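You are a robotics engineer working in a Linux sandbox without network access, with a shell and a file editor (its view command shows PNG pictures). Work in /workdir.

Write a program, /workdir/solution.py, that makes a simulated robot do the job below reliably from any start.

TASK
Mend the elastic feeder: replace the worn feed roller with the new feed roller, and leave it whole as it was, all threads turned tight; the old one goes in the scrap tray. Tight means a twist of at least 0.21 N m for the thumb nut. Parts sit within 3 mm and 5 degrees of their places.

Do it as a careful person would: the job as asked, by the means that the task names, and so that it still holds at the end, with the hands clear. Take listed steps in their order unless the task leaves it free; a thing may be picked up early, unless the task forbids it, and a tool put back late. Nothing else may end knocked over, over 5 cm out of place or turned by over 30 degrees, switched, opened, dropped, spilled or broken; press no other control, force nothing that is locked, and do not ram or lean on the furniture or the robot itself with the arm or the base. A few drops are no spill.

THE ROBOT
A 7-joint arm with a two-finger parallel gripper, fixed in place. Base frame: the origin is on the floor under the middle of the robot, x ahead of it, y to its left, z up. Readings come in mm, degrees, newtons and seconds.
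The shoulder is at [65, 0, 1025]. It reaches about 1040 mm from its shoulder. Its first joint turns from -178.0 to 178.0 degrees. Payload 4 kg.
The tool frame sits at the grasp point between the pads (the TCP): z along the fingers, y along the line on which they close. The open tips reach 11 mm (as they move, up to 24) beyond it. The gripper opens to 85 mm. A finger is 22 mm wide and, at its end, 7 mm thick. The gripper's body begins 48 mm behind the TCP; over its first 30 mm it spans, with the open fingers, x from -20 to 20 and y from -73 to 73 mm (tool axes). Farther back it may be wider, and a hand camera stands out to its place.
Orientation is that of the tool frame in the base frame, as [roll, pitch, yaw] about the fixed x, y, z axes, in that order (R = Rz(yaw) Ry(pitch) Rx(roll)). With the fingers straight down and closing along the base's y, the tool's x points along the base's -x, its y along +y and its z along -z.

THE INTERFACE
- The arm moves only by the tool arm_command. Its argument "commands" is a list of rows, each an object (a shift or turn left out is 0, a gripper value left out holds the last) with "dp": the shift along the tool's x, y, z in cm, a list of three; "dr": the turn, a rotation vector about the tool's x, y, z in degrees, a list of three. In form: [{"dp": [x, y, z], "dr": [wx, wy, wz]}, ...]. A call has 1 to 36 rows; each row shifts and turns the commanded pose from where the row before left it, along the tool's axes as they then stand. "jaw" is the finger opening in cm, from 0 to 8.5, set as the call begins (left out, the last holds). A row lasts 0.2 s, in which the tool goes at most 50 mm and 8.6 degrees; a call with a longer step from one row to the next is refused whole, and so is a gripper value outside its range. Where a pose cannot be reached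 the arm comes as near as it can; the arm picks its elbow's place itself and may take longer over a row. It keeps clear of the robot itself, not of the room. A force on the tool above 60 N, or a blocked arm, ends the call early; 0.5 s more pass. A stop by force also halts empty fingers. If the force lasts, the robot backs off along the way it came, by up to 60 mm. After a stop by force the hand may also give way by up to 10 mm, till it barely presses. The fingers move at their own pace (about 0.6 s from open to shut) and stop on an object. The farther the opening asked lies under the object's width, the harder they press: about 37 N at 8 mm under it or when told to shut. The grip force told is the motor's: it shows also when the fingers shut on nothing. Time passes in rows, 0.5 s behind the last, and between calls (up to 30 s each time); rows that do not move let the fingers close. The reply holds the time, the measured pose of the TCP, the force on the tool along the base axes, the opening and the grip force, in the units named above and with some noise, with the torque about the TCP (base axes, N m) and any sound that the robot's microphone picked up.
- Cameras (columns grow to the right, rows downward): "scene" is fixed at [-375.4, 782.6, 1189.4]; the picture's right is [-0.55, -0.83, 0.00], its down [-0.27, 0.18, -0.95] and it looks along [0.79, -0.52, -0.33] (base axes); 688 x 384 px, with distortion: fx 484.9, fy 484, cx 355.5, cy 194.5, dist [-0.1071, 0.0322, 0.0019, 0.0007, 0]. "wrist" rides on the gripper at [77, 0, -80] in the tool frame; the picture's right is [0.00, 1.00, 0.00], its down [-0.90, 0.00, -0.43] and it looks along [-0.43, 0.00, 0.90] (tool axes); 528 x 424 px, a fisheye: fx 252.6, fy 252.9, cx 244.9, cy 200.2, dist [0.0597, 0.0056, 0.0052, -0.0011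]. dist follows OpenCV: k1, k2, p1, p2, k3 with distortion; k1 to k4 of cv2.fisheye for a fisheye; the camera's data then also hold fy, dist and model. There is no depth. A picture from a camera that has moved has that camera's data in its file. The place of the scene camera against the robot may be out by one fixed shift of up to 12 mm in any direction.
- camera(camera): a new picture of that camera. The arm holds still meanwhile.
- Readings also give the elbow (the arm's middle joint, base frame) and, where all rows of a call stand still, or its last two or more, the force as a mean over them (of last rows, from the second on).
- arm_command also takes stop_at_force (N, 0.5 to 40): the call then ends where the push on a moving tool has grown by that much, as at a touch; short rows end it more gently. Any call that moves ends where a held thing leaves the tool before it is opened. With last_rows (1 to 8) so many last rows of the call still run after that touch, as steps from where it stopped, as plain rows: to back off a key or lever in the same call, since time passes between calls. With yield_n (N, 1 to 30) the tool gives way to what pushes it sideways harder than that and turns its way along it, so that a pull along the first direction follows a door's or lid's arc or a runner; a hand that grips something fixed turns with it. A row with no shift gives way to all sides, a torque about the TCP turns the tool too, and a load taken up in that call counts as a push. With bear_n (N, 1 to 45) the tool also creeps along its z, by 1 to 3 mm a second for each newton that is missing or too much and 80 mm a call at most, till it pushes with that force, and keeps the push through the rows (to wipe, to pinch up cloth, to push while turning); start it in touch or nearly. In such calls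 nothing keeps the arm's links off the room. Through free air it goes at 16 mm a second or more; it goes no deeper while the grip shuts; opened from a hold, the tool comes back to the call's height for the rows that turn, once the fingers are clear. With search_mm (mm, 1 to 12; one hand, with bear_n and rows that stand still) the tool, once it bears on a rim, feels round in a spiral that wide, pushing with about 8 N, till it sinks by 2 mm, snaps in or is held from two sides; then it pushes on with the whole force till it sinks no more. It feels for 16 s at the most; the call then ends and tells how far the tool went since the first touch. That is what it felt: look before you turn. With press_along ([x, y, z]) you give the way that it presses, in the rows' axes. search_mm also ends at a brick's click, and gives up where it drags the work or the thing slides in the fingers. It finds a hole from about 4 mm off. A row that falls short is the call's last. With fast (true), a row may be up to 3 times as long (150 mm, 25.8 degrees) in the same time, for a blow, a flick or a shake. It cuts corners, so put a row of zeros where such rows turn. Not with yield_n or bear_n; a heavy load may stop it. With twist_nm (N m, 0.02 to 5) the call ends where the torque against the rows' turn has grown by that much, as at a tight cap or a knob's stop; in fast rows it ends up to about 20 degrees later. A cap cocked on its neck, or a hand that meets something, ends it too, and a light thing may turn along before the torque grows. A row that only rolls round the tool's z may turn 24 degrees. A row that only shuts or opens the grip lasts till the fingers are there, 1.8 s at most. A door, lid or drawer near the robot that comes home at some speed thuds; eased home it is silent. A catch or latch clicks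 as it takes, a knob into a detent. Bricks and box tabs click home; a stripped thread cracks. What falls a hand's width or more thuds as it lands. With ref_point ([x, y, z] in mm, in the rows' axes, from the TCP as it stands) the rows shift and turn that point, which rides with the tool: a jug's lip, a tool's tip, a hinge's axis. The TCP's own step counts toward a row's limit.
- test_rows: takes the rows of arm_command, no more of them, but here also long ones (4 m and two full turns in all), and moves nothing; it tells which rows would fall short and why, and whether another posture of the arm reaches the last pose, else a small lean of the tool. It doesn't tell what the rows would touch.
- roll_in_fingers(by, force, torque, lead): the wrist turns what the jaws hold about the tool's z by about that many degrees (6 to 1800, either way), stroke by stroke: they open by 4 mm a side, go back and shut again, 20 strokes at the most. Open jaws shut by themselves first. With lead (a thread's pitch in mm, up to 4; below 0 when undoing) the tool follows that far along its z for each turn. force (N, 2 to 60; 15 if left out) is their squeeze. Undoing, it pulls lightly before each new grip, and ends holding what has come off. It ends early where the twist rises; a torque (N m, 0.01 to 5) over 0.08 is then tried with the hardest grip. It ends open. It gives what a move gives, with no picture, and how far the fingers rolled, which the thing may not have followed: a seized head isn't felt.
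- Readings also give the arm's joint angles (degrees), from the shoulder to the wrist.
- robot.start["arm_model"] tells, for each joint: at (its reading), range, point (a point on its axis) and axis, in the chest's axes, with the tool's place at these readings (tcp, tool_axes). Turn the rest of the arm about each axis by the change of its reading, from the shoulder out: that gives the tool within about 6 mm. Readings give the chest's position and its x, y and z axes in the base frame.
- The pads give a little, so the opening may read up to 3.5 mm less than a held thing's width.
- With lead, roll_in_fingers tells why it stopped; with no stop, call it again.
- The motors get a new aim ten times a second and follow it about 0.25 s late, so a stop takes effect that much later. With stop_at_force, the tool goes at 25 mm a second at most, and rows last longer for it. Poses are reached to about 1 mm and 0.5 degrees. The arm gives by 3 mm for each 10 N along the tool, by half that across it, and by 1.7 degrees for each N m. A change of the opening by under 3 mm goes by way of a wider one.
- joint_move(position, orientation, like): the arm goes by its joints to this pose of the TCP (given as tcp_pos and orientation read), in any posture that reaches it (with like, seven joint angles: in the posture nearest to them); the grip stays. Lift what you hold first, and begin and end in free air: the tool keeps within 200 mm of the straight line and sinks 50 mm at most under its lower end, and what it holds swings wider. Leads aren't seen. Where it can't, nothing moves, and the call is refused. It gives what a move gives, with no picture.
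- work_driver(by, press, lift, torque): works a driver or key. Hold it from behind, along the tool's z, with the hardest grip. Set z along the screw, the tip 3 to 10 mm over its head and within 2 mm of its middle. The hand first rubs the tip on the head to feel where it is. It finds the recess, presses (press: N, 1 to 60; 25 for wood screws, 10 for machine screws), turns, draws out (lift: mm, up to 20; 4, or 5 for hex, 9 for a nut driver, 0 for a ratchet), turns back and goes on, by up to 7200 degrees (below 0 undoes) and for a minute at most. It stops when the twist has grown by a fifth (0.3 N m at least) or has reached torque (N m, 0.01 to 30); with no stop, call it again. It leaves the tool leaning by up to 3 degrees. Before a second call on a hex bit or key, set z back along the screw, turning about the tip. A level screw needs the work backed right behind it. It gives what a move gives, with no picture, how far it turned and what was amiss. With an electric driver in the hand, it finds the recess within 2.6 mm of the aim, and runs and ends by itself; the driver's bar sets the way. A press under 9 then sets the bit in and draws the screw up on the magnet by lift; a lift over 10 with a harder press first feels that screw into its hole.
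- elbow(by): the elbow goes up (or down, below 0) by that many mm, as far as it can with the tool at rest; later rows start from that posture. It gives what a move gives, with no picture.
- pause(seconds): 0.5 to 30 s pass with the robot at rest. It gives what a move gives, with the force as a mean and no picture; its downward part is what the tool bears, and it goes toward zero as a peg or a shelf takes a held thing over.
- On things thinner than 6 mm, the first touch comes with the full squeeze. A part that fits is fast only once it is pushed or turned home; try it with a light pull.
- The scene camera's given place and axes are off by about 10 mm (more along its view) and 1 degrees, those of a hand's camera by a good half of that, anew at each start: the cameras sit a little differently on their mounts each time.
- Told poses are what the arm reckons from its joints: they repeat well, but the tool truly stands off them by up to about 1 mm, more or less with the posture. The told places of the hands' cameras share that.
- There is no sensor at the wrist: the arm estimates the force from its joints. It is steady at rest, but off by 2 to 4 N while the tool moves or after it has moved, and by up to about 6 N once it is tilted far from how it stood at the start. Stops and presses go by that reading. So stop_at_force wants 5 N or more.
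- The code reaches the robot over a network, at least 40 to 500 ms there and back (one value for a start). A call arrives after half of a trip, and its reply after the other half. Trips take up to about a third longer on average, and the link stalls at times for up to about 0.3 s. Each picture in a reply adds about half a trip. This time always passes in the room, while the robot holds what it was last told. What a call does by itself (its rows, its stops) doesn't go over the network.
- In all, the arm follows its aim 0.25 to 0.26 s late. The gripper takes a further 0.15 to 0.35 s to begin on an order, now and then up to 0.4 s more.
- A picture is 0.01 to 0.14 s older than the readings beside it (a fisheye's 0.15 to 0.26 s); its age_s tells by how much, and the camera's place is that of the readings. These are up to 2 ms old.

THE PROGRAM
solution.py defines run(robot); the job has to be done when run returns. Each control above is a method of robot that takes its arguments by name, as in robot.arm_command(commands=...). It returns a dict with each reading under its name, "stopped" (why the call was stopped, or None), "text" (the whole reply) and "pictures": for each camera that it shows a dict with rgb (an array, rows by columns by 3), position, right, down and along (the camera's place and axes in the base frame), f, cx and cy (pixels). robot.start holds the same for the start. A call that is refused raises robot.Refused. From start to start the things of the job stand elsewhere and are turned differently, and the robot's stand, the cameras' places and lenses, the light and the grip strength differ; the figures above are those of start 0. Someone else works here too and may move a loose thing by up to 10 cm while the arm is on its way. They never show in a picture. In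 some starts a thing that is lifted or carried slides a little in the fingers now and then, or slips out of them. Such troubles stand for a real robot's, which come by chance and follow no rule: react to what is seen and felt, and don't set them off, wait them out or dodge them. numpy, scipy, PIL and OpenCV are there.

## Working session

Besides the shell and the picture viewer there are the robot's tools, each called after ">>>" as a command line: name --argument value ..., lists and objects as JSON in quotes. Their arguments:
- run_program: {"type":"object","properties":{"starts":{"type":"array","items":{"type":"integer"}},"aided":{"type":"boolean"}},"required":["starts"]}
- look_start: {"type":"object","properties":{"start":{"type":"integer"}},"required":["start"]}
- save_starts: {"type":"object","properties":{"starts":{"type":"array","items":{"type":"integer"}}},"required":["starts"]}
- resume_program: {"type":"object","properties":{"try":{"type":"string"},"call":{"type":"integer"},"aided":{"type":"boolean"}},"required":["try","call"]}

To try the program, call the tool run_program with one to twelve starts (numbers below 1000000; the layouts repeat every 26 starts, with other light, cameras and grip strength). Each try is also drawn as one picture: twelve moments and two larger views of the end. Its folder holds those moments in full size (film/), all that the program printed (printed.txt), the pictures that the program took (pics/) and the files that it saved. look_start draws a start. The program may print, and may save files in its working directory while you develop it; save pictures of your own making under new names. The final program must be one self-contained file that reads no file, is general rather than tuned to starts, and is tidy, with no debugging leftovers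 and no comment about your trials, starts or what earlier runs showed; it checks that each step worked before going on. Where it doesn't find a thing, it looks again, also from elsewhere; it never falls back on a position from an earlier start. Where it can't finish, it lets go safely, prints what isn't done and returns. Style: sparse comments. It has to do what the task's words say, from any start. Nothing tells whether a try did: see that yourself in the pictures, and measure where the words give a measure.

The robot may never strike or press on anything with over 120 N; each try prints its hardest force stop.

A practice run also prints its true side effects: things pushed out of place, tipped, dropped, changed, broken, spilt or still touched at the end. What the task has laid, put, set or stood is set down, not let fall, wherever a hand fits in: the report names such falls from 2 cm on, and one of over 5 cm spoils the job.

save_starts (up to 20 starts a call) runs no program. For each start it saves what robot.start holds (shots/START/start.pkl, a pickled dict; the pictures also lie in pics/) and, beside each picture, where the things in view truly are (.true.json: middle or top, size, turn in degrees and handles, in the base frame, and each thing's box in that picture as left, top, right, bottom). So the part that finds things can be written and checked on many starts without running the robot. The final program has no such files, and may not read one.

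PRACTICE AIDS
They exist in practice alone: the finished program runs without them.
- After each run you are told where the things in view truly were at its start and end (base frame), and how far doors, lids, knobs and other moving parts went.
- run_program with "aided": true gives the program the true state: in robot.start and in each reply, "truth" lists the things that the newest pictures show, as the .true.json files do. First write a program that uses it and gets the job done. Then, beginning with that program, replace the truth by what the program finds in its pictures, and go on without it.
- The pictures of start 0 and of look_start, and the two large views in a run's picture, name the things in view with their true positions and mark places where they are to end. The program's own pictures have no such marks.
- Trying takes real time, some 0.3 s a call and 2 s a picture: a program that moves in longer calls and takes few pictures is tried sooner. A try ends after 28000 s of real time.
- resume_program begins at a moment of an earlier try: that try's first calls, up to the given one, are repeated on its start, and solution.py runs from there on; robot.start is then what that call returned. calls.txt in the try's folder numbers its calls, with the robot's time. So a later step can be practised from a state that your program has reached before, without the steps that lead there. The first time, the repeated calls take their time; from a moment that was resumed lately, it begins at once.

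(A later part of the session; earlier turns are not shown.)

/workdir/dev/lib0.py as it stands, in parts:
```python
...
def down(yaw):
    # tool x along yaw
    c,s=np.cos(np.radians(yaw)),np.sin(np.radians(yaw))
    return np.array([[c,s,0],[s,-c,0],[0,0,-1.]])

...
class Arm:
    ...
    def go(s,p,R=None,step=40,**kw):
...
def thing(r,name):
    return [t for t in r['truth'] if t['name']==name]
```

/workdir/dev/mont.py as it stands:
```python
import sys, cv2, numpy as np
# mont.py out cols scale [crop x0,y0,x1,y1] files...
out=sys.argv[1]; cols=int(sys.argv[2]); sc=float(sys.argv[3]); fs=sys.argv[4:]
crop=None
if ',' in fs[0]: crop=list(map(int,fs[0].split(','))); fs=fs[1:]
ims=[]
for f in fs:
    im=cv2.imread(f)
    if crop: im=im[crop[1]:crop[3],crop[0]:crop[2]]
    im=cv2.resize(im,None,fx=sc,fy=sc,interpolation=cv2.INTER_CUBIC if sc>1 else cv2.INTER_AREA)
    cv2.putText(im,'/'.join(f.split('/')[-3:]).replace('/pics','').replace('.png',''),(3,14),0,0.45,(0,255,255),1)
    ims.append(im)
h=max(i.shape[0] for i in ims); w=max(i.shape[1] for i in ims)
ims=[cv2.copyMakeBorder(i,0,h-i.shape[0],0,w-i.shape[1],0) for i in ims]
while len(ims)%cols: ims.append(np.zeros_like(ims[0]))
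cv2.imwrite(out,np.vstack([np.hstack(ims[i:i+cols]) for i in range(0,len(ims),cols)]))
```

>>> run_program --starts '[15]' --aided true

```text
start 15: the program ran to its end; ended at 23 s after 20 calls; force stops 0; side effects: none; picture: runs/006_start15/film.png
truly, at the start (base frame, mm): elastic feeder base middle [490.0, 330.0, 754.0], turned -92.0 degrees; feed roller middle [437.0, 148.0, 719.0], turned -106.0 degrees; pinch roller middle [489.0, 310.0, 735.0], turned -92.0 degrees; bearing plate middle [490.0, 330.0, 758.0], turned -92.0 degrees; top plate middle [490.0, 330.0, 781.0], turned -92.0 degrees; hand wheel middle [490.0, 351.0, 794.0], turned -92.0 degrees; thumb nut middle [493.0, 408.0, 792.0], turned -92.0 degrees; thumb nut middle [486.0, 253.0, 792.0], turned -92.0 degrees; worn feed roller middle [490.0, 351.0, 735.0], turned -92.0 degrees; scrap top [510.0, 40.0, 708.0], turned -90.0 degrees
truly, at the end (base frame, mm): elastic feeder base middle [490.0, 330.0, 754.0], turned -92.0 degrees; feed roller middle [437.0, 148.0, 719.0], turned -106.0 degrees; pinch roller middle [489.0, 310.0, 735.0], turned -92.0 degrees; bearing plate middle [490.0, 330.0, 758.0], turned -92.0 degrees; gear middle [490.0, 351.0, 768.0], turned -92.0 degrees; gear middle [489.0, 310.0, 768.0], turned -85.0 degrees; top plate middle [490.0, 330.0, 781.0], turned -92.0 degrees; hand wheel middle [490.0, 351.0, 794.0], turned -92.0 degrees; thumb nut middle [493.0, 408.0, 792.0], turned -92.0 degrees; thumb nut middle [486.0, 253.0, 792.0], turned -92.0 degrees; worn feed roller middle [490.0, 351.0, 735.0], turned -92.0 degrees; scrap top [510.0, 40.0, 708.0], turned -90.0 degrees; scrap tray middle [510.0, 40.0, 720.0], turned -90.0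 degrees; leaflet middle [487.0, -274.0, 837.0], turned -83.0 degrees
go [490. 330. 924.] err [ 0.3 -0.3  0. ] [-0.09  0.3   0.2 ] F [-0.3, -2.0, 0.5] [0.45, 0.06, -0.04] t 2.6 [41.3, 37.3, 7.1, 76.4, -4.8, 66.9, 144.5]
go [520. 329. 844.] err [0.12 0.05 0.5 ] [ 0.  -0.  -0.3] F [1.7, -0.5, 0.0] [0.06, 0.3, -0.12] t 3.9 [39.3, 45.3, 7.2, 76.9, -6.0, 58.2, 146.6]
go [532.1 388.6 829. ] err [-0.17 -0.17  0.1 ] [ 0.19 -0.21  0.2 ] F [0.8, -0.6, -0.4] [0.3, 0.13, -0.05] t 5.8 [43.0, 51.9, 7.9, 65.9, -7.0, 62.4, 143.3]
go [527.9 268.6 829. ] err [ 0.02  1.46 -0.4 ] [-0.01 -0.2  -0.1 ] F [0.1, -2.6, 0.1] [0.54, 0.07, -0.19] t 8.1 [34.2, 43.6, 7.4, 84.2, -6.3, 52.5, 152.9]
go [400.1 333.1 844. ] err [-0.25 -0.04  0.6 ] [-0.3  -0.09 -0.3 ] F [0.9, -0.5, -1.7] [0.25, 0.17, -0.13] t 9.7 [49.4, 35.6, 7.6, 97.2, -5.7, 47.8, 138.3]
go [390.1 333.5 764. ] err [-0.06 -0.09 -0.2 ] [0.31 0.19 0.3 ] F [0.2, 0.3, -0.9] [0.05, 0.06, -0.19] t 11.6 [49.0, 43.3, 6.2, 101.9, -8.1, 35.2, 140.5]
go [385.1 333.7 734. ] err [-0.56 -0.36  0.2 ] [-0.07  0.2  -0.06] F [0.6, -0.3, -3.7] [0.16, -0.14, -0.32] t 13.5 [94.8, 56.7, 40.9, 122.3, -6.6, -1.8, 112.1]
go [386.8 383.6 734. ] err [ 0.29 -0.53  0.1 ] [-0.42 -0.19  0.01] F [0.7, 1.4, -1.0] [-0.08, 0.12, -0.51] t 14.6 [97.1, 59.0, 42.2, 113.1, -6.8, 7.3, 109.9]
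go [386.8 383.6 904. ] err [-0.31 -0.33 -0.7 ] [0.3  0.09 0.1 ] F [-1.3, -1.5, -0.3] [0.38, -0.13, -0.2] t 17.2 [55.9, 33.7, 10.6, 87.7, -7.1, 59.1, 134.7]
go [437. 148. 869.] err [-0.4 -1.1 -0.3] [0.5  0.08 0.1 ] F [1.6, -1.4, 0.8] [0.46, 0.29, -0.3] t 19.2 [29.6, 26.0, 12.0, 110.1, -8.1, 44.6, 165.1]
go [457.  147.3 759. ] err [ 0.21 -0.1   0.6 ] [-0.4   0.01  0.1 ] F [-2.0, -0.1, -0.8] [0.08, -0.12, 0.04] t 21.1 [19.3, 40.6, -1.7, 110.7, 3.1, 28.9, 154.8]
go [437. 148. 869.] err [ 0.6  0.5 -0.5] [-0.31 -0.19 -0.4 ] F [0.2, 0.5, 0.0] [-0.01, 0.03, -0.08] t 23.2 [18.4, 26.3, -4.3, 109.3, 3.3, 44.4, 153.0]
dict_keys(['stopped', 'text', 'taken', 'truth', 'pictures']) taken
```

```bash
cd /workdir; python3 dev/mont.py dev/m.png 3 1.25 $(ls runs/006_start15/pics/*_wrist.png | tail -8)
```

```text
(no output)
```

View /workdir/dev/m.png

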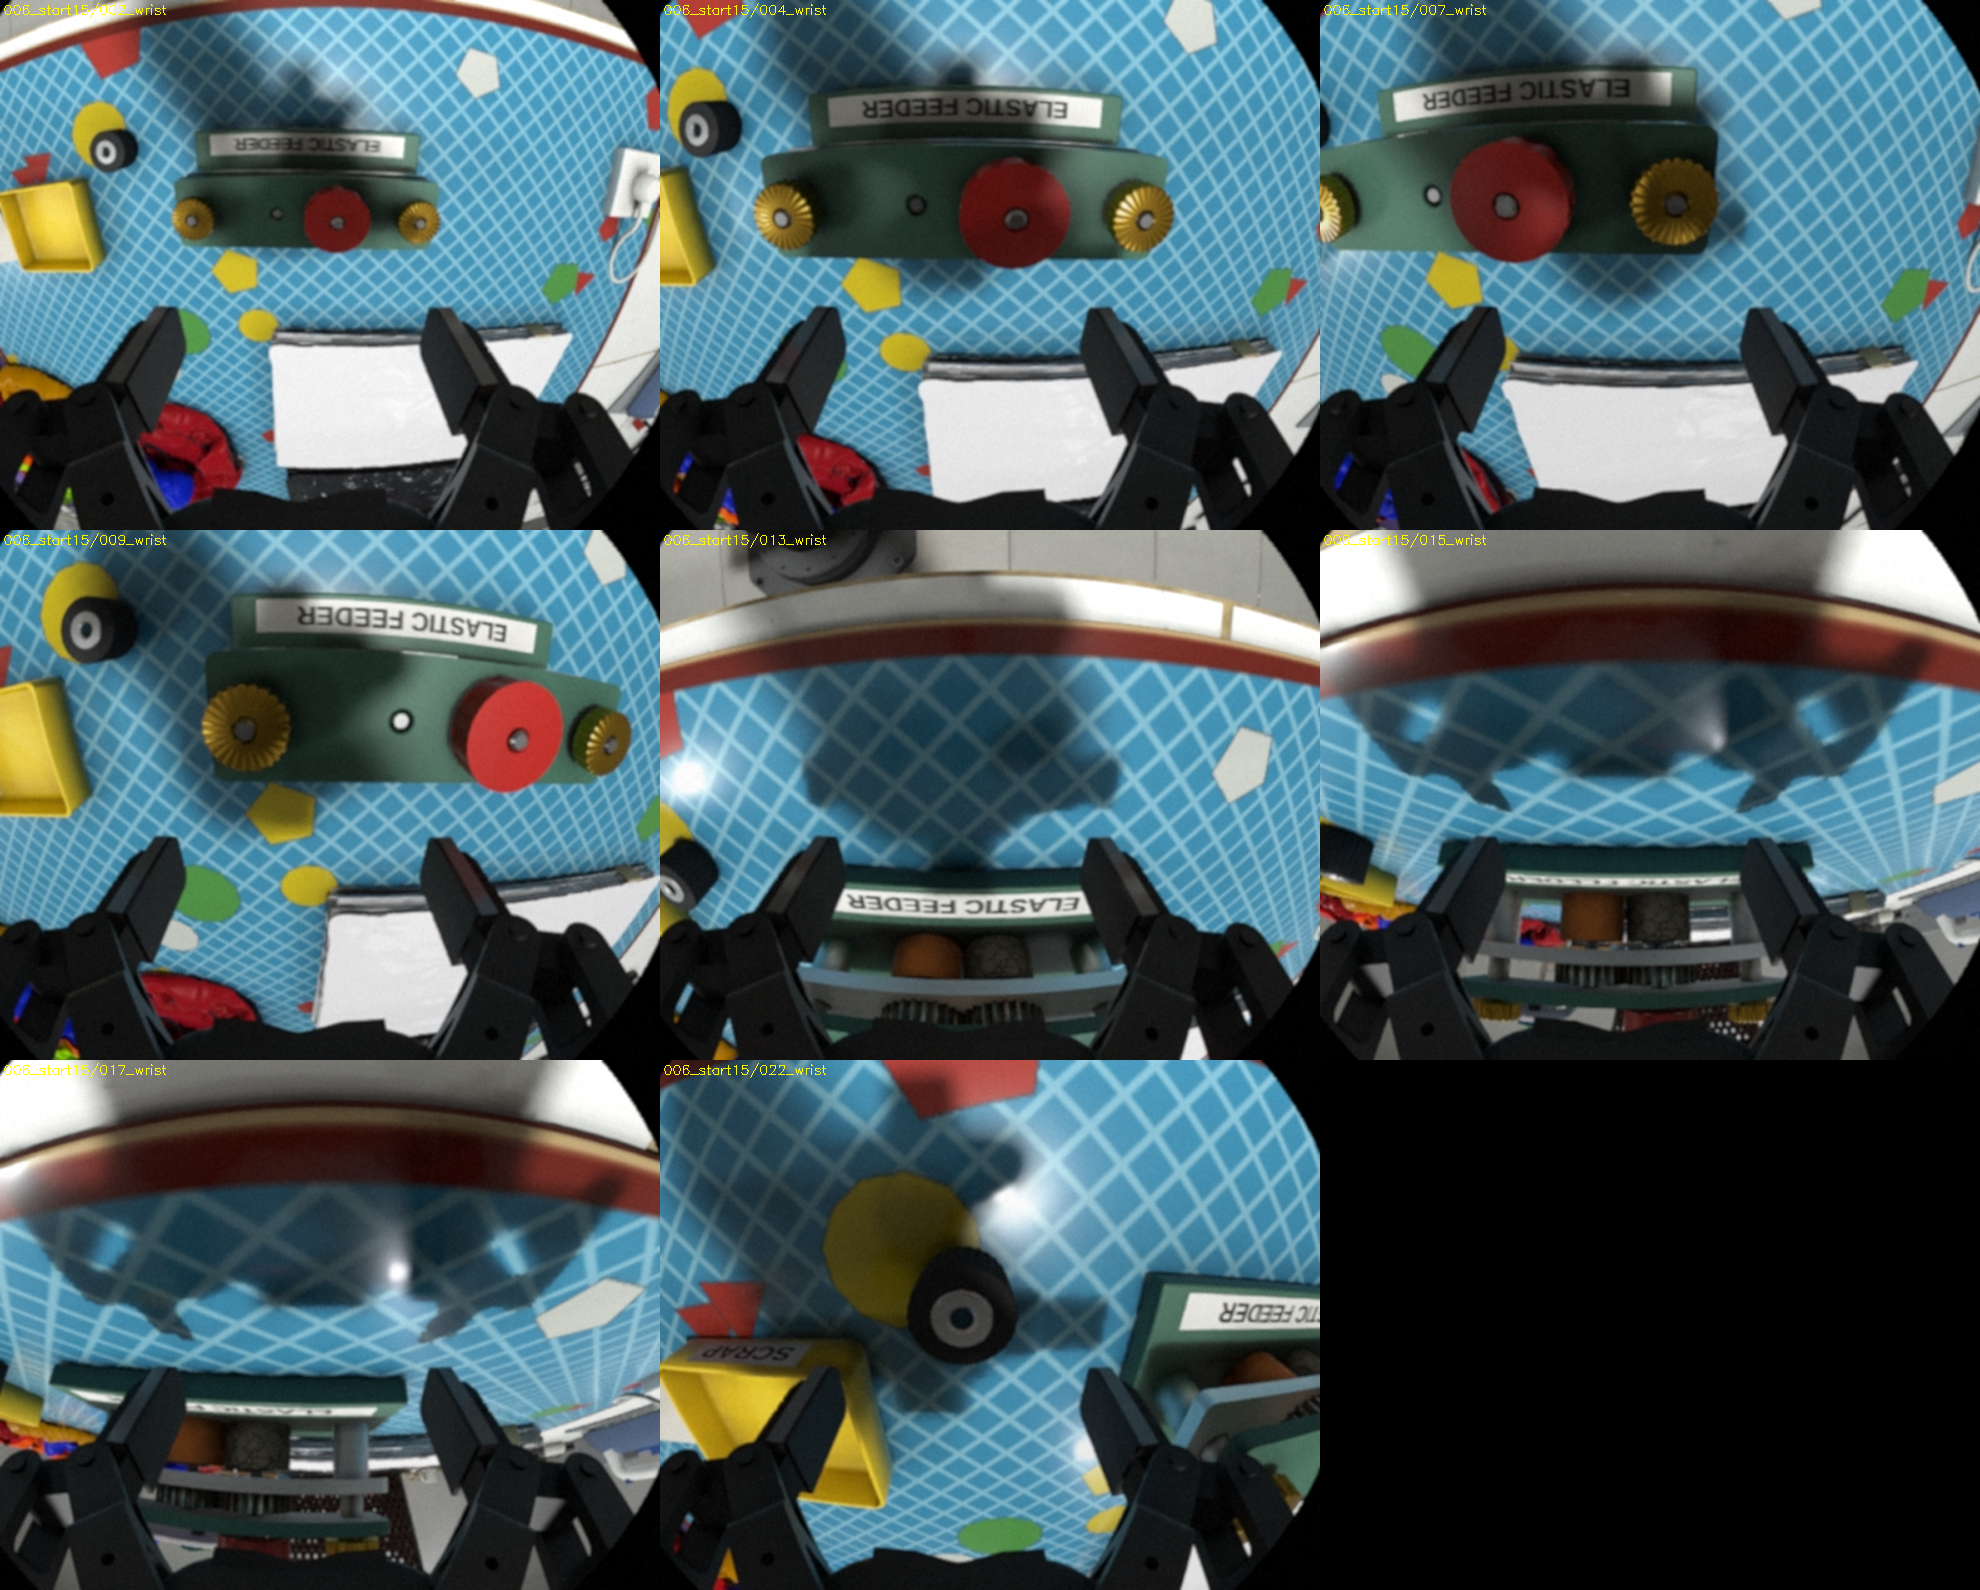

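```bash
cd /workdir; python3 dev/mont.py dev/m1.png 1 5 60,90,340,230 runs/006_start15/pics/007_wrist.png;  python3 dev/mont.py dev/m2.png 1 5 100,260,380,410 runs/006_start15/pics/015_wrist.png; python3 dev/mont.py dev/m.png 1 1 dev/m1.png dev/m2.png
```

```text
(no output)
```

View /workdir/dev/m.png

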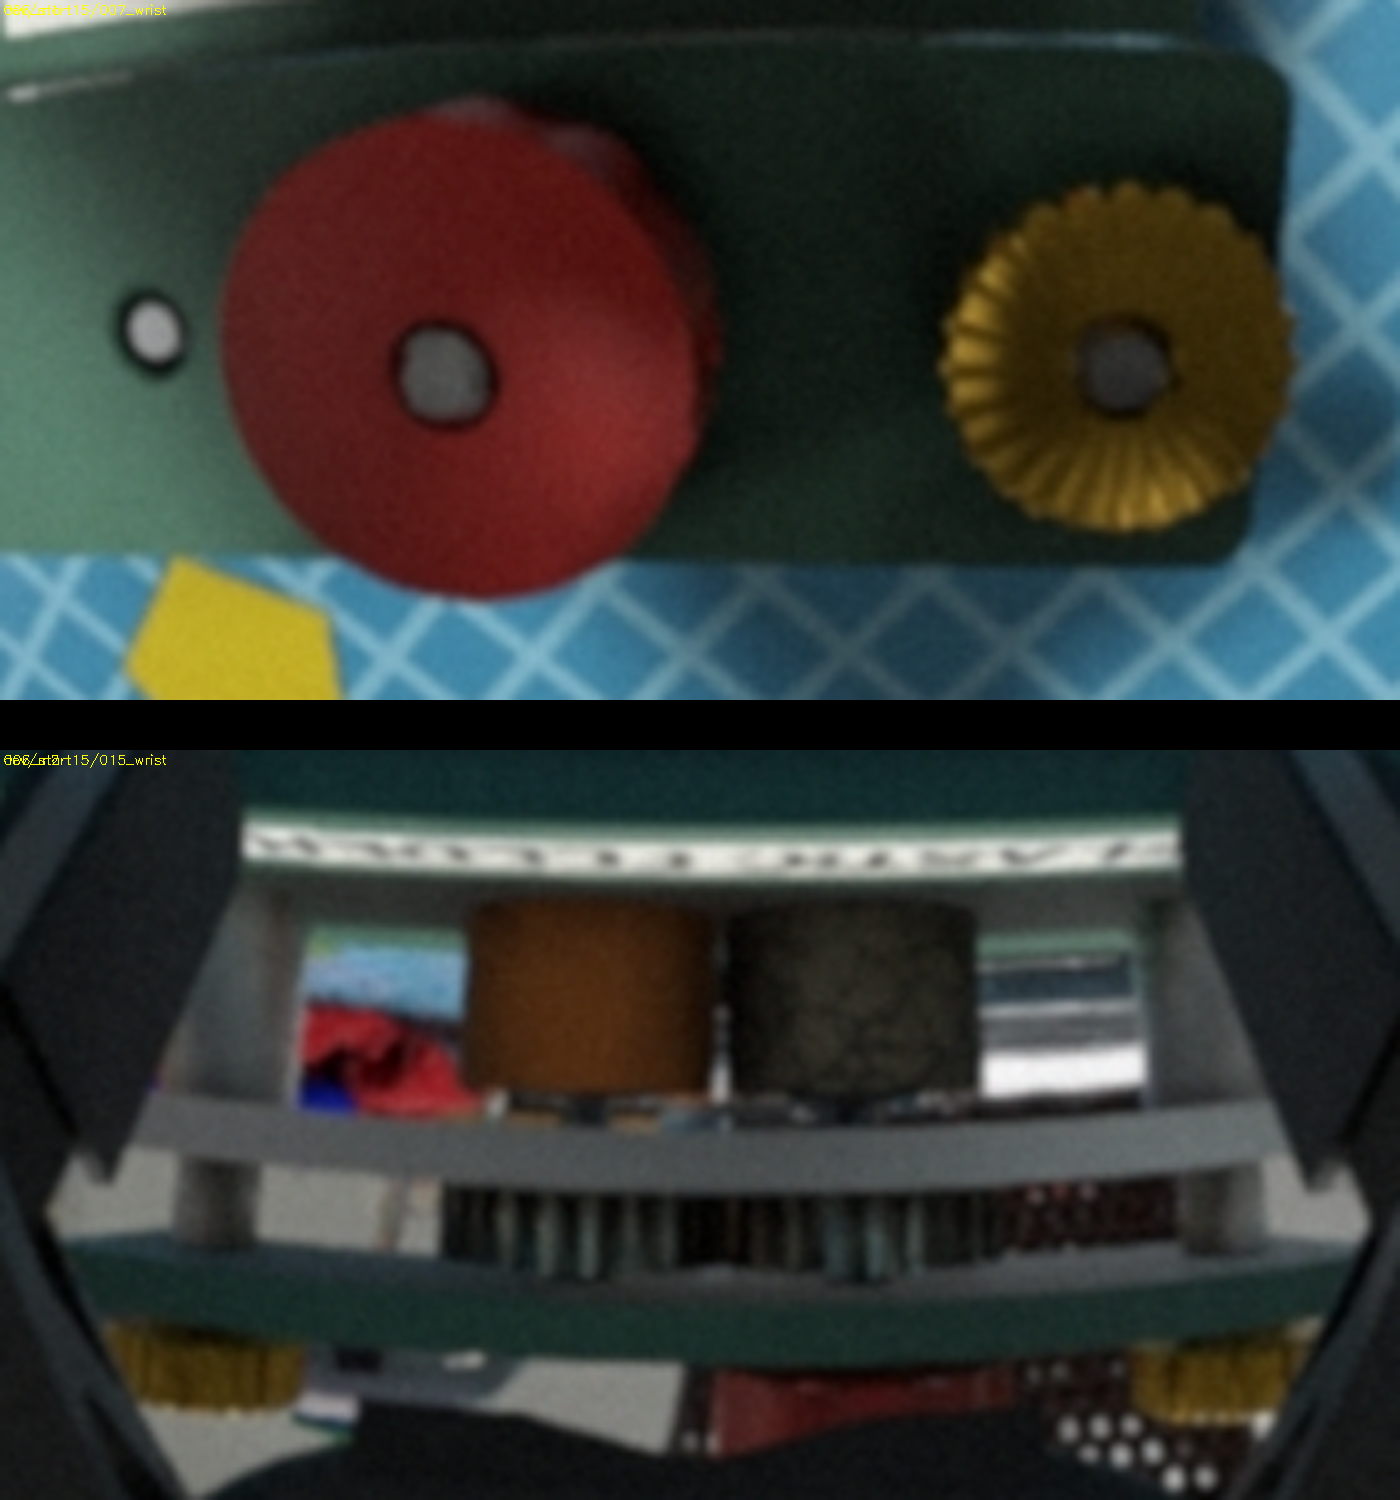

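```bash
cd /workdir; cat dev/lib0.py > solution.py; cat >> solution.py <<'E'
ZR={'dp':[0,0,0],'dr':[0,0,0]}
def show(tag,r):
    print(tag,r['time'],r['tcp_pos'],r['orientation'],'F',r['wrist_force'],r['ft_torque'],'w',r['gripper_width'],r['grip_force'],r['stopped'])
def run(robot):
    a=Arm(robot)
    b=thing(robot.start,'elastic feeder base')[0]
    c=np.array(b['centre']); yaw=b['yaw']
    u=np.array([np.cos(np.radians(yaw)),np.sin(np.radians(yaw)),0]); v=np.array([-u[1],u[0],0]); Z=np.array([0,0,1.])
    R=down(yaw-90)
    c[2]=704
    P=c-u*170
    a.go(P+Z*150,R)
    for i in range(3):
        a.r=robot.arm_command(commands=[ZR]); show('zero',a.r)
    for i in range(4):
        a.go(P+Z*150,R)
    for i in range(5):
        a.r=robot.arm_command(commands=[{'dp':[0.03,0,0]}]); show('small',a.r)
    for i in range(3):
        a.r=robot.arm_command(commands=[{'dp':[4,0,0]},{'dp':[-4,0,0]}]); show('back',a.r)
    for i in range(3):
        a.r=robot.arm_command(commands=[{'dp':[-4,0,0]},{'dp':[4,0,0]},ZR,ZR]); show('back z',a.r)
    for jaw in (8.5,6.5,5.2,4.0,3.0,0):
        a.go(P+Z*35,R,jaw=jaw)
        a.r=robot.arm_command(commands=[ZR]*3); show('rest',a.r)
        a.r=robot.arm_command(commands=[{'dp':[0,0,0.15]}]*20,stop_at_force=6); show('touch',a.r)
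        print(a.r['text'].split('\n')[0])
        a.r=robot.arm_command(commands=[ZR]*3); show('rest',a.r)
    a.go(P+Z*150,R,jaw=8.5)
E
```

```text
(no output)
```

>>> run_program --starts '[15]' --aided true

```text
start 15: the program ran to its end; ended at 66 s after 44 calls; force stops 0; side effects: none; picture: runs/007_start15/film.png
truly, at the start (base frame, mm): elastic feeder base middle [490.0, 330.0, 754.0], turned -92.0 degrees; feed roller middle [437.0, 148.0, 719.0], turned -106.0 degrees; pinch roller middle [489.0, 310.0, 735.0], turned -92.0 degrees; bearing plate middle [490.0, 330.0, 758.0], turned -92.0 degrees; top plate middle [490.0, 330.0, 781.0], turned -92.0 degrees; hand wheel middle [490.0, 351.0, 794.0], turned -92.0 degrees; thumb nut middle [493.0, 408.0, 792.0], turned -92.0 degrees; thumb nut middle [486.0, 253.0, 792.0], turned -92.0 degrees; worn feed roller middle [490.0, 351.0, 735.0], turned -92.0 degrees; scrap top [510.0, 40.0, 708.0], turned -90.0 degrees
truly, at the end (base frame, mm): elastic feeder base middle [490.0, 330.0, 754.0], turned -92.0 degrees; feed roller middle [437.0, 148.0, 719.0], turned -106.0 degrees; pinch roller middle [489.0, 310.0, 735.0], turned -92.0 degrees; bearing plate middle [490.0, 330.0, 758.0], turned -92.0 degrees; top plate middle [490.0, 330.0, 781.0], turned -92.0 degrees; hand wheel middle [490.0, 351.0, 794.0], turned -92.0 degrees; thumb nut middle [493.0, 408.0, 792.0], turned -92.0 degrees; thumb nut middle [486.0, 253.0, 792.0], turned -92.0 degrees; worn feed roller middle [490.0, 351.0, 735.0], turned -92.0 degrees; scrap top [510.0, 40.0, 708.0], turned -90.0 degrees; iron plug middle [470.0, 740.0, 725.0], turned 90.0 degrees; poly mailer middle [798.0, 480.0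, 734.0], its own corners [[922.0, 273.0, 733.0], [941.0, 673.0, 735.0], [674.0, 687.0, 733.0], [655.0, 287.0, 733.0]], 100% lying open; banded mailer bundle middle [800.0, 480.0, 718.0], turned 86.0 degrees
.9, 0.0, 178.1] F [0.1, 0.3, -1.3] [0.06, 0.01, -0.07] w 52.5 0.1 None
touch 43.4 [495.5, 499.9, 724.8] [180.0, 0.0, 178.2] F [-0.2, -0.6, 1.2] [0.26, -0.02, -0.05] w 52.5 0.0 stopped in row 13: the force on the tool changed by as much as was asked; the commanded pose now lies on the row's line, as far along as the tool got
time: 43.4
rest 44.6 [495.6, 500.0, 724.8] [180.0, 0.0, 178.1] F [-1.0, -0.9, -0.6] [0.38, -0.2, -0.05] w 52.5 0.0 None
go [495.9 499.9 739. ] err [-0.03  0.1   0.  ] [ 0.  -0.   0.1] F [0.1, -0.9, 0.1] [0.2, 0.06, -0.26] t 45.9 [49.8, 66.2, 2.6, 51.5, -2.7, 62.4, 130.6]
rest 47.1 [495.9, 500.0, 738.9] [180.0, 0.0, 178.1] F [0.2, -0.7, 0.4] [0.15, 0.08, -0.25] w 40.3 0.1 None
touch 50.0 [495.7, 500.0, 726.8] [180.0, 0.0, 178.1] F [-0.9, -0.9, -0.1] [0.16, -0.01, -0.02] w 40.3 0.1 stopped in row 12: the force on the tool changed by as much as was asked; the commanded pose now lies on the row's line, as far along as the tool got
time: 50.0
rest 51.2 [495.8, 500.1, 726.8] [180.0, 0.0, 178.1] F [0.3, -0.8, -0.2] [0.23, 0.15, -0.01] w 40.3 0.0 None
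go [495.9 499.9 739. ] err [-0.13  0.1   0.2 ] [ 0.1 -0.1 -0.4] F [0.9, -2.0, 0.1] [0.53, 0.26, -0.18] t 52.5 [49.7, 66.0, 2.3, 51.8, -2.4, 62.1, 130.0]
rest 53.7 [495.8, 500.0, 739.1] [179.9, 0.1, 177.6] F [1.2, -1.4, -0.3] [0.42, 0.27, -0.2] w 30.4 0.1 None
touch 56.7 [495.7, 500.2, 727.9] [-180.0, 0.1, 177.6] F [0.5, -0.5, 1.1] [0.26, 0.08, -0.13] w 30.4 0.1 stopped in row 12: the force on the tool changed by as much as was asked; the commanded pose now lies on the row's line, as far along as the tool got
time: 56.7
rest 57.9 [495.2, 499.4, 727.8] [179.9, 0.1, 177.6] F [0.8, -0.2, 1.5] [0.21, 0.05, -0.15] w 30.4 0.1 None
go [495.9 499.9 739. ] err [0.57 0.1  0.1 ] [ 0.1 -0.1  0.1] F [-0.9, -0.9, -0.2] [0.26, -0.16, -0.11] t 59.2 [49.4, 66.1, 1.9, 51.7, -1.9, 62.2, 130.3]
rest 60.5 [496.5, 500.0, 739.1] [179.9, 0.1, 178.1] F [0.1, -0.1, -0.7] [0.18, -0.03, -0.1] w 0.0 30.8 None
touch 63.2 [496.8, 500.0, 728.3] [180.0, 0.1, 178.1] F [0.6, -2.5, -0.5] [0.36, 0.13, 0.04] w 0.0 30.2 stopped in row 11: the force on the tool changed by as much as was asked; the commanded pose now lies on the row's line, as far along as the tool got
time: 63.2
rest 64.4 [496.9, 500.1, 728.3] [179.9, 0.1, 178.1] F [-0.4, -1.9, -0.5] [0.31, -0.08, 0.04] w 0.0 31.1 None
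go [495.9 499.9 854. ] err [-0.53 -0.5  -0.6 ] [ 0.  -0.   0.2] F [0.3, 0.8, -2.3] [-0.06, 0.11, -0.08] t 65.8 [48.9, 58.5, 0.3, 46.5, -0.3, 75.0, 129.6]
```

```bash
cd /workdir; head -40 runs/007_start15/printed.txt | cut -c1-150
```

```text
go [495.9 499.9 854. ] err [-0.33 -0.2  -0.8 ] [-0.3   0.01  0.1 ] F [-0.3, -0.1, -1.6] [0.16, -0.03, -0.12] t 2.8 [50.3, 58.8, 4.3, 45.9, -3.6, 75.6,
zero 3.6 [495.6, 499.8, 853.4] [-179.9, 0.2, 178.1] F [-0.5, -1.0, 0.8] [0.24, -0.1, -0.12] w 85.3 0.1 None
zero 4.4 [495.6, 499.8, 853.6] [-179.9, 0.2, 178.1] F [0.2, -2.2, 0.6] [0.38, 0.02, -0.11] w 85.3 0.2 None
zero 5.2 [495.6, 499.8, 853.4] [-179.8, 0.2, 178.1] F [0.3, -2.0, 1.2] [0.37, 0.04, -0.12] w 85.3 0.1 None
go [495.9 499.9 854. ] err [-0.23  0.    0.4 ] [0.21 0.19 0.1 ] F [1.5, -1.0, 0.1] [0.15, 0.19, -0.08] t 6.0 [50.1, 58.5, 4.0, 46.4, -3.8, 75.2, 131.1
go [495.9 499.9 854. ] err [-0.33  0.    0.3 ] [0.21 0.19 0.1 ] F [2.2, -0.8, -0.6] [0.12, 0.26, -0.06] t 6.8 [50.1, 58.5, 4.0, 46.4, -3.8, 75.2, 131.
go [495.9 499.9 854. ] err [ 0.77  0.2  -0.9 ] [-0.21 -0.19 -0.4 ] F [0.6, -0.5, 0.8] [0.12, 0.02, -0.14] t 7.6 [50.4, 58.7, 4.4, 46.1, -3.6, 75.3, 13
go [495.9 499.9 854. ] err [-0.53  0.2   0.8 ] [-0.11 -0.2   0.1 ] F [-0.7, -0.9, -0.5] [0.19, -0.13, -0.21] t 8.4 [50.4, 58.4, 4.2, 46.4, -3.5, 75.2,
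small 9.2 [495.5, 499.9, 854.3] [-179.9, 0.2, 178.1] F [-1.9, -0.9, 0.4] [0.2, -0.28, -0.19] w 85.3 0.1 None
small 10.0 [495.5, 499.9, 854.4] [-179.9, 0.2, 178.1] F [-1.4, 0.1, -0.2] [0.05, -0.23, -0.18] w 85.3 0.0 None
small 10.8 [495.5, 499.9, 854.4] [-179.9, 0.2, 178.1] F [-0.9, -0.2, -0.1] [0.13, -0.18, -0.2] w 85.3 0.1 None
small 11.6 [494.8, 499.4, 854.5] [-179.9, 0.2, 178.1] F [-0.7, -0.5, -1.1] [0.15, -0.11, -0.15] w 85.3 0.1 None
small 12.4 [494.2, 500.1, 854.7] [-179.9, 0.2, 178.1] F [0.6, -1.7, -0.5] [0.37, 0.05, -0.13] w 85.3 0.0 None
back 13.6 [494.5, 499.6, 854.7] [-179.8, 0.2, 178.1] F [0.4, -0.8, -2.4] [0.28, 0.14, -0.11] w 85.3 0.1 None
back 15.3 [494.4, 499.7, 854.7] [-180.0, 0.1, 178.2] F [-0.7, 1.2, -0.7] [0.05, 0.07, -0.16] w 85.3 0.0 None
back 17.1 [494.8, 500.3, 854.8] [180.0, 0.0, 178.2] F [-1.4, -0.8, -0.2] [0.2, -0.07, -0.19] w 85.3 0.1 None
back z 18.5 [494.6, 499.2, 854.4] [180.0, 0.1, 178.2] F [0.9, 0.1, 0.0] [0.13, 0.14, -0.18] w 85.3 0.1 None
back z 19.9 [494.7, 499.4, 854.3] [180.0, 0.0, 178.3] F [0.2, -0.1, 1.1] [0.2, 0.08, -0.25] w 85.3 0.1 None
back z 22.1 [493.7, 500.0, 854.4] [180.0, 0.0, 178.3] F [1.3, -1.0, 0.9] [0.19, 0.18, 0.03] w 85.3 0.0 None
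go [495.9 499.9 739. ] err [-0.63  0.   -0.3 ] [-0.2   0.11 -0.3 ] F [0.3, -1.1, -0.1] [0.23, -0.01, -0.07] t 23.4 [50.4, 66.2, 4.2, 51.5, -4.3, 62.6,
rest 24.6 [495.5, 500.1, 739.2] [-179.9, 0.0, 177.7] F [-0.5, -1.3, -0.2] [0.27, -0.11, -0.07] w 85.3 0.0 None
touch 29.2 [495.8, 500.2, 715.3] [-179.9, 0.0, 177.7] F [1.0, -0.4, 2.3] [0.09, 0.1, -0.11] w 85.3 0.1 stopped in row 20: the force on the tool change
time: 29.2
rest 30.4 [495.9, 500.5, 715.3] [-179.9, 0.0, 177.7] F [1.0, -1.4, 1.9] [0.28, 0.05, -0.12] w 85.3 0.0 None
go [495.9 499.9 739. ] err [ 0.47 -0.5  -0.2 ] [-0.1  0.   0.1] F [-1.1, 0.0, -1.7] [0.02, -0.08, -0.3] t 31.8 [50.1, 66.2, 3.4, 51.6, -3.5, 62.4, 131
rest 33.0 [496.3, 499.3, 738.5] [-179.9, 0.0, 178.1] F [-1.1, -2.0, -0.6] [0.3, -0.1, -0.33] w 65.3 0.0 None
touch 36.5 [496.6, 499.3, 722.1] [180.0, 0.0, 178.2] F [0.3, -2.3, 1.0] [0.39, 0.19, -0.06] w 65.3 0.0 stopped in row 15: the force on the tool change
time: 36.5
rest 37.7 [496.6, 499.5, 722.1] [-179.9, 0.0, 178.1] F [-0.5, -2.3, 0.7] [0.41, 0.0, -0.06] w 65.3 0.6 None
go [495.9 499.9 739. ] err [-0.63 -0.4  -0.7 ] [-0.1  0.   0.1] F [0.1, -0.2, -1.1] [0.12, 0.03, -0.08] t 39.0 [50.0, 66.1, 3.0, 51.8, -3.1, 62.2, 130
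rest 40.2 [495.3, 499.4, 738.2] [-179.9, 0.0, 178.1] F [0.1, 0.3, -1.3] [0.06, 0.01, -0.07] w 52.5 0.1 None
touch 43.4 [495.5, 499.9, 724.8] [180.0, 0.0, 178.2] F [-0.2, -0.6, 1.2] [0.26, -0.02, -0.05] w 52.5 0.0 stopped in row 13: the force on the tool chan
time: 43.4
rest 44.6 [495.6, 500.0, 724.8] [180.0, 0.0, 178.1] F [-1.0, -0.9, -0.6] [0.38, -0.2, -0.05] w 52.5 0.0 None
go [495.9 499.9 739. ] err [-0.03  0.1   0.  ] [ 0.  -0.   0.1] F [0.1, -0.9, 0.1] [0.2, 0.06, -0.26] t 45.9 [49.8, 66.2, 2.6, 51.5, -2.7, 62.4, 130.6
rest 47.1 [495.9, 500.0, 738.9] [180.0, 0.0, 178.1] F [0.2, -0.7, 0.4] [0.15, 0.08, -0.25] w 40.3 0.1 None
touch 50.0 [495.7, 500.0, 726.8] [180.0, 0.0, 178.1] F [-0.9, -0.9, -0.1] [0.16, -0.01, -0.02] w 40.3 0.1 stopped in row 12: the force on the tool cha
time: 50.0
rest 51.2 [495.8, 500.1, 726.8] [180.0, 0.0, 178.1] F [0.3, -0.8, -0.2] [0.23, 0.15, -0.01] w 40.3 0.0 None
go [495.9 499.9 739. ] err [-0.13  0.1   0.2 ] [ 0.1 -0.1 -0.4] F [0.9, -2.0, 0.1] [0.53, 0.26, -0.18] t 52.5 [49.7, 66.0, 2.3, 51.8, -2.4, 62.1, 130.
```

```bash
cd /workdir; cat > dev/lib1.py <<'E'
import numpy as np, cv2, json, os, sys, pickle
from scipy.spatial.transform import Rotation as Rot
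Z=np.array([0,0,1.]); ZR={'dp':[0,0,0],'dr':[0,0,0]}
def pose(r):
    return np.array(r['tcp_pos'],float), Rot.from_euler('xyz', r['orientation'], degrees=True).as_matrix()
def down(yaw):
    c,s=np.cos(np.radians(yaw)),np.sin(np.radians(yaw))
    return np.array([[c,s,0],[s,-c,0],[0,0,-1.]])
def ext(w): return np.interp(w,[0,30,40,52.5,65,85],[24.3,23.9,22.8,20.8,18.1,11.3])
def rows_between(p0,R0,p1,R1,step=40,turn=8):
    rv=Rot.from_matrix(R0.T@R1).as_rotvec(degrees=True)
    n=int(max(1,np.ceil(np.linalg.norm(p1-p0)/step),np.ceil(np.linalg.norm(rv)/turn)))
    rows=[];R=R0
    for i in range(n):
        rows.append({'dp':(R.T@(p1-p0)/n/10).tolist(),'dr':(rv/n).tolist()})
        R=R@Rot.from_rotvec(rv/n,degrees=True).as_matrix()
    return rows
def show(tag,r,full=False):
    print(tag,r['time'],r['tcp_pos'],r['orientation'],'F',r['wrist_force'],r['ft_torque'],'w',r['gripper_width'],r['grip_force'],r['stopped'] or '',
      {k:v for k,v in r.items() if k not in ('stopped','text','time','tcp_pos','orientation','wrist_force','ft_torque','gripper_width','grip_force','joint angles','elbow','chest position','chest axes','truth','pictures','arm_model') and 'joints allow' not in k} or '')
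class Arm:
    def __init__(s,robot):
        s.robot=robot; s.r=robot.start; s.p,s.R=pose(s.r); s.log=[]; s.truth=s.r.get('truth')
    def sync(s): s.p,s.R=pose(s.r)
    def go(s,p,R=None,step=40,tag='go',**kw):
        p=np.array(p,float)
        if R is None: R=s.R
        rows=rows_between(s.p,s.R,p,R,step)
        p0=s.p; s.p,s.R=p,R
        while rows:
            s.r=s.robot.arm_command(commands=rows[:36],**kw); rows=rows[36:]
            if s.r['stopped']:
                m,Rm=pose(s.r); d=(p-p0)/max(1e-6,np.linalg.norm(p-p0)); s.p=p0+d*((m-p0)@d)
                break
        show(tag+' '+str(np.round(p,1)),s.r)
        return s.r
    def jaw(s,w):
        s.r=s.robot.arm_command(commands=[ZR],jaw=w/10); show('jaw',s.r); return s.r
    def pic(s,tag='',c='wrist'):
        s.c=s.robot.camera(camera=c); s.truth=s.c.get('truth')
        s.log.append(dict(tag=tag,pic=s.c['pictures'][c],truth=s.truth,r={k:v for k,v in s.r.items() if k!='pictures'}))
        pickle.dump(s.log,open('log.pkl','wb'))
        return s.c['pictures'][c]
    def tr(s,name):
        l=[(t['centre'],t['yaw'],t['tilt']) for t in s.truth if t['name']==name]; print('   TRUTH',name,l); return l
def thing(r,name):
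    return [t for t in r['truth'] if t['name']==name]
def frame(truth):
    off={'elastic feeder base':[0],'pinch roller':[20.5],'bearing plate':[0],'top plate':[0],'hand wheel':[-20.5],'worn feed roller':[-20.5],'gear':[-20.5,20.5],'thumb nut':[-78,78]}
    b=[t for t in truth if t['name']=='elastic feeder base'][0]
    c=np.array(b['centre'][:2]); y=np.radians(b['yaw']); u=np.array([np.cos(y),np.sin(y)])
    A=[];B=[]
    for t in truth:
        if t['name'] in off:
            q=np.array(t['centre'][:2]); o=min(off[t['name']],key=lambda o:np.linalg.norm(c+u*o-q))
            if np.linalg.norm(c+u*o-q)<3: A.append([1,o]);B.append(q)
    x=np.linalg.lstsq(np.array(A,float),np.array(B),rcond=None)[0]
    yaw=np.degrees(np.arctan2(x[1][1],x[1][0]))
    yaw=b['yaw']+np.clip((yaw-b['yaw']+180)%360-180,-.5,.5)
    return np.array([*x[0],704.]),yaw
E
cat dev/lib1.py > solution.py; cat >> solution.py <<'E'
def run(robot):
    a=Arm(robot)
    b=thing(robot.start,'elastic feeder base')[0]
    a.go([b['centre'][0],b['centre'][1],900],down(b['yaw']-90)); a.pic('over')
    c,yaw=frame(a.truth); print(c,yaw)
    u=np.array([np.cos(np.radians(yaw)),np.sin(np.radians(yaw)),0]); v=np.array([-u[1],u[0],0])
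    R=down(yaw-90)
    W=c-u*20.5
    a.go(W+Z*140,R,jaw=6.2); a.pic('overwheel')
    a.go(W+Z*(84+ext(44)),R,stop_at_force=10)
    a.jaw(0); a.pic('gripwheel')
    for i in range(6):
        a.go(a.p+Z*5,stop_at_force=15); 
    a.pic('wheel up'); a.tr('hand wheel')
    a.go(a.p+Z*20)
    P=c-u*150+v*40
    a.go(P+Z*150); a.go(P+Z*35); a.go(P+Z*15,stop_at_force=6); a.jaw(60); a.go(P+Z*60);a.pic('parkedwheel'); a.tr('hand wheel'); a.go(P+Z*150)
    N=c-u*78
    a.go(N+Z*140,jaw=4.6); a.pic('overnut')
    a.go(N+Z*(83+ext(30)),R,stop_at_force=10)
    for k in range(3):
        a.r=robot.roll_in_fingers(by=-360,force=30,torque=1.0,lead=-1.25); print(a.r['text']); a.sync(); a.pic('roll'); a.tr('thumb nut')
E
```

```text
(no output)
```

>>> run_program --starts '[15]' --aided true

```text
start 15: the program ran to its end; ended at 142 s after 31 calls; force stops 0; side effects: none; picture: runs/008_start15/film.png
truly, at the start (base frame, mm): elastic feeder base middle [490.0, 330.0, 754.0], turned -92.0 degrees; feed roller middle [437.0, 148.0, 719.0], turned -106.0 degrees; pinch roller middle [489.0, 310.0, 735.0], turned -92.0 degrees; bearing plate middle [490.0, 330.0, 758.0], turned -92.0 degrees; top plate middle [490.0, 330.0, 781.0], turned -92.0 degrees; hand wheel middle [490.0, 351.0, 794.0], turned -92.0 degrees; thumb nut middle [493.0, 408.0, 792.0], turned -92.0 degrees; thumb nut middle [486.0, 253.0, 792.0], turned -92.0 degrees; worn feed roller middle [490.0, 351.0, 735.0], turned -92.0 degrees; scrap top [510.0, 40.0, 708.0], turned -90.0 degrees
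truly, at the end (base frame, mm): elastic feeder base middle [489.0, 331.0, 754.0], turned -92.0 degrees; feed roller middle [437.0, 148.0, 719.0], turned -106.0 degrees; pinch roller middle [489.0, 310.0, 735.0], turned -92.0 degrees; bearing plate middle [489.0, 331.0, 758.0], turned -92.0 degrees; gear middle [490.0, 351.0, 768.0], turned -92.0 degrees; top plate middle [489.0, 331.0, 781.0], turned -92.0 degrees; hand wheel middle [536.0, 480.0, 713.0], turned -92.0 degrees; thumb nut middle [492.0, 409.0, 796.0], turned -93.0 degrees; thumb nut middle [486.0, 253.0, 792.0], turned -92.0 degrees; worn feed roller middle [490.0, 351.0, 735.0], turned -92.0 degrees; scrap top [510.0, 40.0, 708.0], turned -90.0 degrees; poly mailer middle [798.0, 480.0, 734.0], its own corners [[922.0, 273.0, 733.0], [941.0, 673.0, 735.0], [674.0, 687.0, 733.0], [655.0, 287.0, 733.0]], 100% lying open; banded mailer bundle middle [800.0, 480.0, 718.0], turned 86.0 degrees; iron plug middle [470.0, 740.0, 725.0], turned 90.0 degrees; scrap tray middle [510.0, 40.0, 720.0], turned -90.0 degrees
 by as much as was asked; the commanded pose now lies on the row's line, as far along as the tool got {'stopped in row 1': "the force on the tool changed by as much as was asked; the commanded pose now lies on the row's line, as far along as the tool got"}
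jaw 20.5 [536.0, 478.6, 731.1] [-180.0, 0.0, 177.5] F [-1.3, -2.1, -0.5] [0.47, -0.14, -0.08] w 59.5 0.1  {'mean force': [0.23, -0.4, 2.14]}
go [536.  478.5 764. ] 22.0 [535.8, 478.4, 761.7] [-180.0, 0.0, 177.5] F [0.3, -1.7, 0.3] [0.26, 0.04, 0.04] w 59.5 0.0  
   TRUTH hand wheel [([536.0, 480.0, 713.0], -92.0, 0)]
go [536.  478.5 854. ] 23.4 [535.6, 478.0, 852.6] [179.9, 0.0, 177.4] F [-0.4, 0.8, -1.1] [-0.04, -0.1, -0.03] w 59.5 0.0  
go [493.  408.3 844. ] 25.3 [493.5, 408.6, 843.0] [179.9, 0.0, 177.4] F [0.8, 0.3, -0.9] [-0.05, 0.24, -0.19] w 45.5 0.0  
go [493.  408.3 810.9] 27.4 [493.3, 408.4, 808.9] [179.9, 0.0, 177.4] F [0.1, 1.1, -0.8] [-0.16, 0.04, -0.13] w 45.5 0.0  
time: 65.5
tcp_pos: [493.3, 407.9, 809.7]
orientation: [-179.9, 0.3, 177.5]
wrist_force: [-0.2, -0.9, -0.3]
mean force: [-0.82, -0.74, -0.39]
ft_torque: [0.39, 0.01, -0.02]
gripper_width: 44.5
grip_force: 0.0
joint angles: [34.9, 52.9, -17.1, 70.5, 16.3, 58.8, 123.5]
elbow: [337.0, 187.1, 1280.2]
chest position: [0.2, 0.1, 1024.8]
chest axes: [[1.0, 0.0, 0.0], [0.0, 1.0, 0.0], [0.0, 0.0, 1.0]]
fingers rolled: -360.0
strokes: 3
   TRUTH thumb nut [([493.0, 409.0, 794.0], -92.0, 0), ([486.0, 253.0, 792.0], -92.0, 0)]
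time: 104.1
tcp_pos: [493.7, 408.1, 811.0]
orientation: [179.4, 0.6, 177.2]
wrist_force: [0.8, 0.6, 0.6]
mean force: [0.87, 0.68, 0.34]
ft_torque: [-0.05, 0.09, -0.12]
gripper_width: 44.5
grip_force: 0.0
joint angles: [30.3, 54.1, -26.6, 71.2, 25.0, 59.5, 117.6]
elbow: [355.9, 165.9, 1274.0]
chest position: [0.2, 0.1, 1024.8]
chest axes: [[1.0, 0.0, 0.0], [0.0, 1.0, 0.0], [0.0, 0.0, 1.0]]
fingers rolled: -360.0
strokes: 3
   TRUTH thumb nut [([493.0, 409.0, 795.0], -93.0, 0), ([486.0, 253.0, 792.0], -92.0, 0)]
time: 142.1
tcp_pos: [493.1, 407.8, 812.3]
orientation: [179.1, 0.7, 177.0]
wrist_force: [1.3, 0.5, -1.3]
mean force: [1.14, 0.81, -0.97]
ft_torque: [0.13, 0.17, -0.11]
gripper_width: 44.7
grip_force: 0.0
joint angles: [27.9, 54.9, -31.6, 71.5, 29.5, 60.3, 114.6]
elbow: [366.1, 155.0, 1268.8]
chest position: [0.2, 0.1, 1024.8]
chest axes: [[1.0, 0.0, 0.0], [0.0, 1.0, 0.0], [0.0, 0.0, 1.0]]
fingers rolled: -360.0
strokes: 3
   TRUTH thumb nut [([492.0, 409.0, 796.0], -93.0, 0), ([486.0, 253.0, 792.0], -92.0, 0)]
```

```bash
cd /workdir; head -20 runs/008_start15/printed.txt | cut -c1-170; cat runs/008_start15/calls.txt | tr '\n' ';'; python3 dev/mont.py dev/m.png 3 1 $(ls runs/008_start15/pics/*_wrist.png | tail -9)
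```

```text
go [490. 330. 900.] 2.6 [490.1, 329.8, 899.3] [-179.9, -0.3, 178.0] F [-0.1, -1.9, 0.4] [0.43, 0.08, -0.05] w 85.3 0.0  
[489.64049304 330.32670621 704.        ] -92.46063811301883
go [490.5 350.8 844. ] 3.7 [490.5, 350.9, 844.8] [180.0, -0.1, 177.4] F [0.6, -2.7, 1.2] [0.56, 0.15, -0.19] w 62.4 0.0  
go [490.5 350.8 810.2] 5.8 [490.5, 350.4, 812.4] [179.7, 0.0, 177.4] F [-0.4, -2.2, 5.1] [0.58, 0.21, 0.0] w 62.4 0.1  
jaw 7.9 [491.2, 350.4, 813.2] [180.0, 0.0, 177.4] F [0.6, -1.6, 7.7] [0.2, 0.21, -0.05] w 43.9 41.3  {'mean force': [0.34, -1.42, 6.18]}
go [490.5 350.8 815.2] 8.9 [490.6, 350.2, 814.9] [180.0, -0.1, 177.4] F [0.0, -1.0, 0.7] [0.31, 0.05, -0.05] w 43.9 41.6  
go [490.5 350.8 820.2] 9.7 [490.4, 350.5, 820.1] [180.0, -0.1, 177.4] F [0.2, 0.2, -2.3] [0.13, 0.06, -0.08] w 43.9 41.8  
go [490.5 350.8 825.2] 10.4 [490.5, 350.3, 825.5] [180.0, -0.1, 177.4] F [1.3, -1.2, -1.1] [0.37, 0.18, -0.14] w 43.9 42.2  
go [490.5 350.8 830.2] 11.3 [490.5, 350.4, 830.0] [180.0, -0.1, 177.4] F [-0.8, -0.4, -2.8] [0.22, -0.14, -0.15] w 43.9 41.5  
go [490.5 350.8 835.2] 12.1 [490.4, 350.3, 835.4] [180.0, -0.1, 177.4] F [-1.3, -0.9, -0.4] [0.29, -0.23, -0.09] w 43.9 42.0  
go [490.5 350.8 840.2] 12.9 [490.6, 350.3, 840.3] [180.0, -0.1, 177.4] F [2.0, -0.5, -0.8] [0.29, 0.14, -0.02] w 43.9 41.5  
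   TRUTH hand wheel [([490.0, 351.0, 821.0], -92.0, 0)]
go [490.5 350.8 860.2] 13.8 [490.2, 350.5, 859.7] [180.0, -0.1, 177.4] F [2.5, -0.6, -1.6] [0.17, 0.43, 0.03] w 43.9 41.9  
go [536.  478.5 854. ] 15.2 [535.9, 478.4, 852.9] [-179.9, -0.1, 177.5] F [1.3, -1.0, -1.7] [0.33, 0.17, -0.04] w 43.9 40.9  
go [536.  478.5 739. ] 17.2 [536.5, 478.8, 740.6] [180.0, -0.1, 177.4] F [-1.5, -1.7, -0.8] [0.39, -0.15, -0.22] w 43.9 41.9  
go [536.  478.5 719. ] 18.5 [536.7, 479.4, 732.2] [-180.0, -0.1, 177.5] F [0.3, 0.2, 2.2] [0.1, 0.01, -0.16] w 43.9 42.1 stopped in row 1: the force on the tool changed b
jaw 20.5 [536.0, 478.6, 731.1] [-180.0, 0.0, 177.5] F [-1.3, -2.1, -0.5] [0.47, -0.14, -0.08] w 59.5 0.1  {'mean force': [0.23, -0.4, 2.14]}
go [536.  478.5 764. ] 22.0 [535.8, 478.4, 761.7] [-180.0, 0.0, 177.5] F [0.3, -1.7, 0.3] [0.26, 0.04, 0.04] w 59.5 0.0  
   TRUTH hand wheel [([536.0, 480.0, 713.0], -92.0, 0)]
go [536.  478.5 854. ] 23.4 [535.6, 478.0, 852.6] [179.9, 0.0, 177.4] F [-0.4, 0.8, -1.1] [-0.04, -0.1, -0.03] w 59.5 0.0  
1 2.6 s arm_command;2 2.6 s camera;3 3.7 s arm_command;4 3.8 s camera;5 5.8 s arm_command;6 7.9 s arm_command;7 8.0 s camera;8 8.9 s arm_command;9 9.7 s arm_command;10 10.4 s arm_command;11 11.3 s arm_command;12 12.1 s arm_command;13 12.9 s arm_command;14 12.9 s camera;15 13.8 s arm_command;16 15.2 s arm_command;17 17.2 s arm_command;18 18.5 s arm_command;19 20.5 s arm_command;20 22.0 s arm_command;21 22.1 s camera;22 23.4 s arm_command;23 25.3 s arm_command;24 25.4 s camera;25 27.4 s arm_command;26 65.5 s roll_in_fingers;27 65.5 s camera;28 104.1 s roll_in_fingers;29 104.2 s camera;30 142.1 s roll_in_fingers;31 142.2 s camera;
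```

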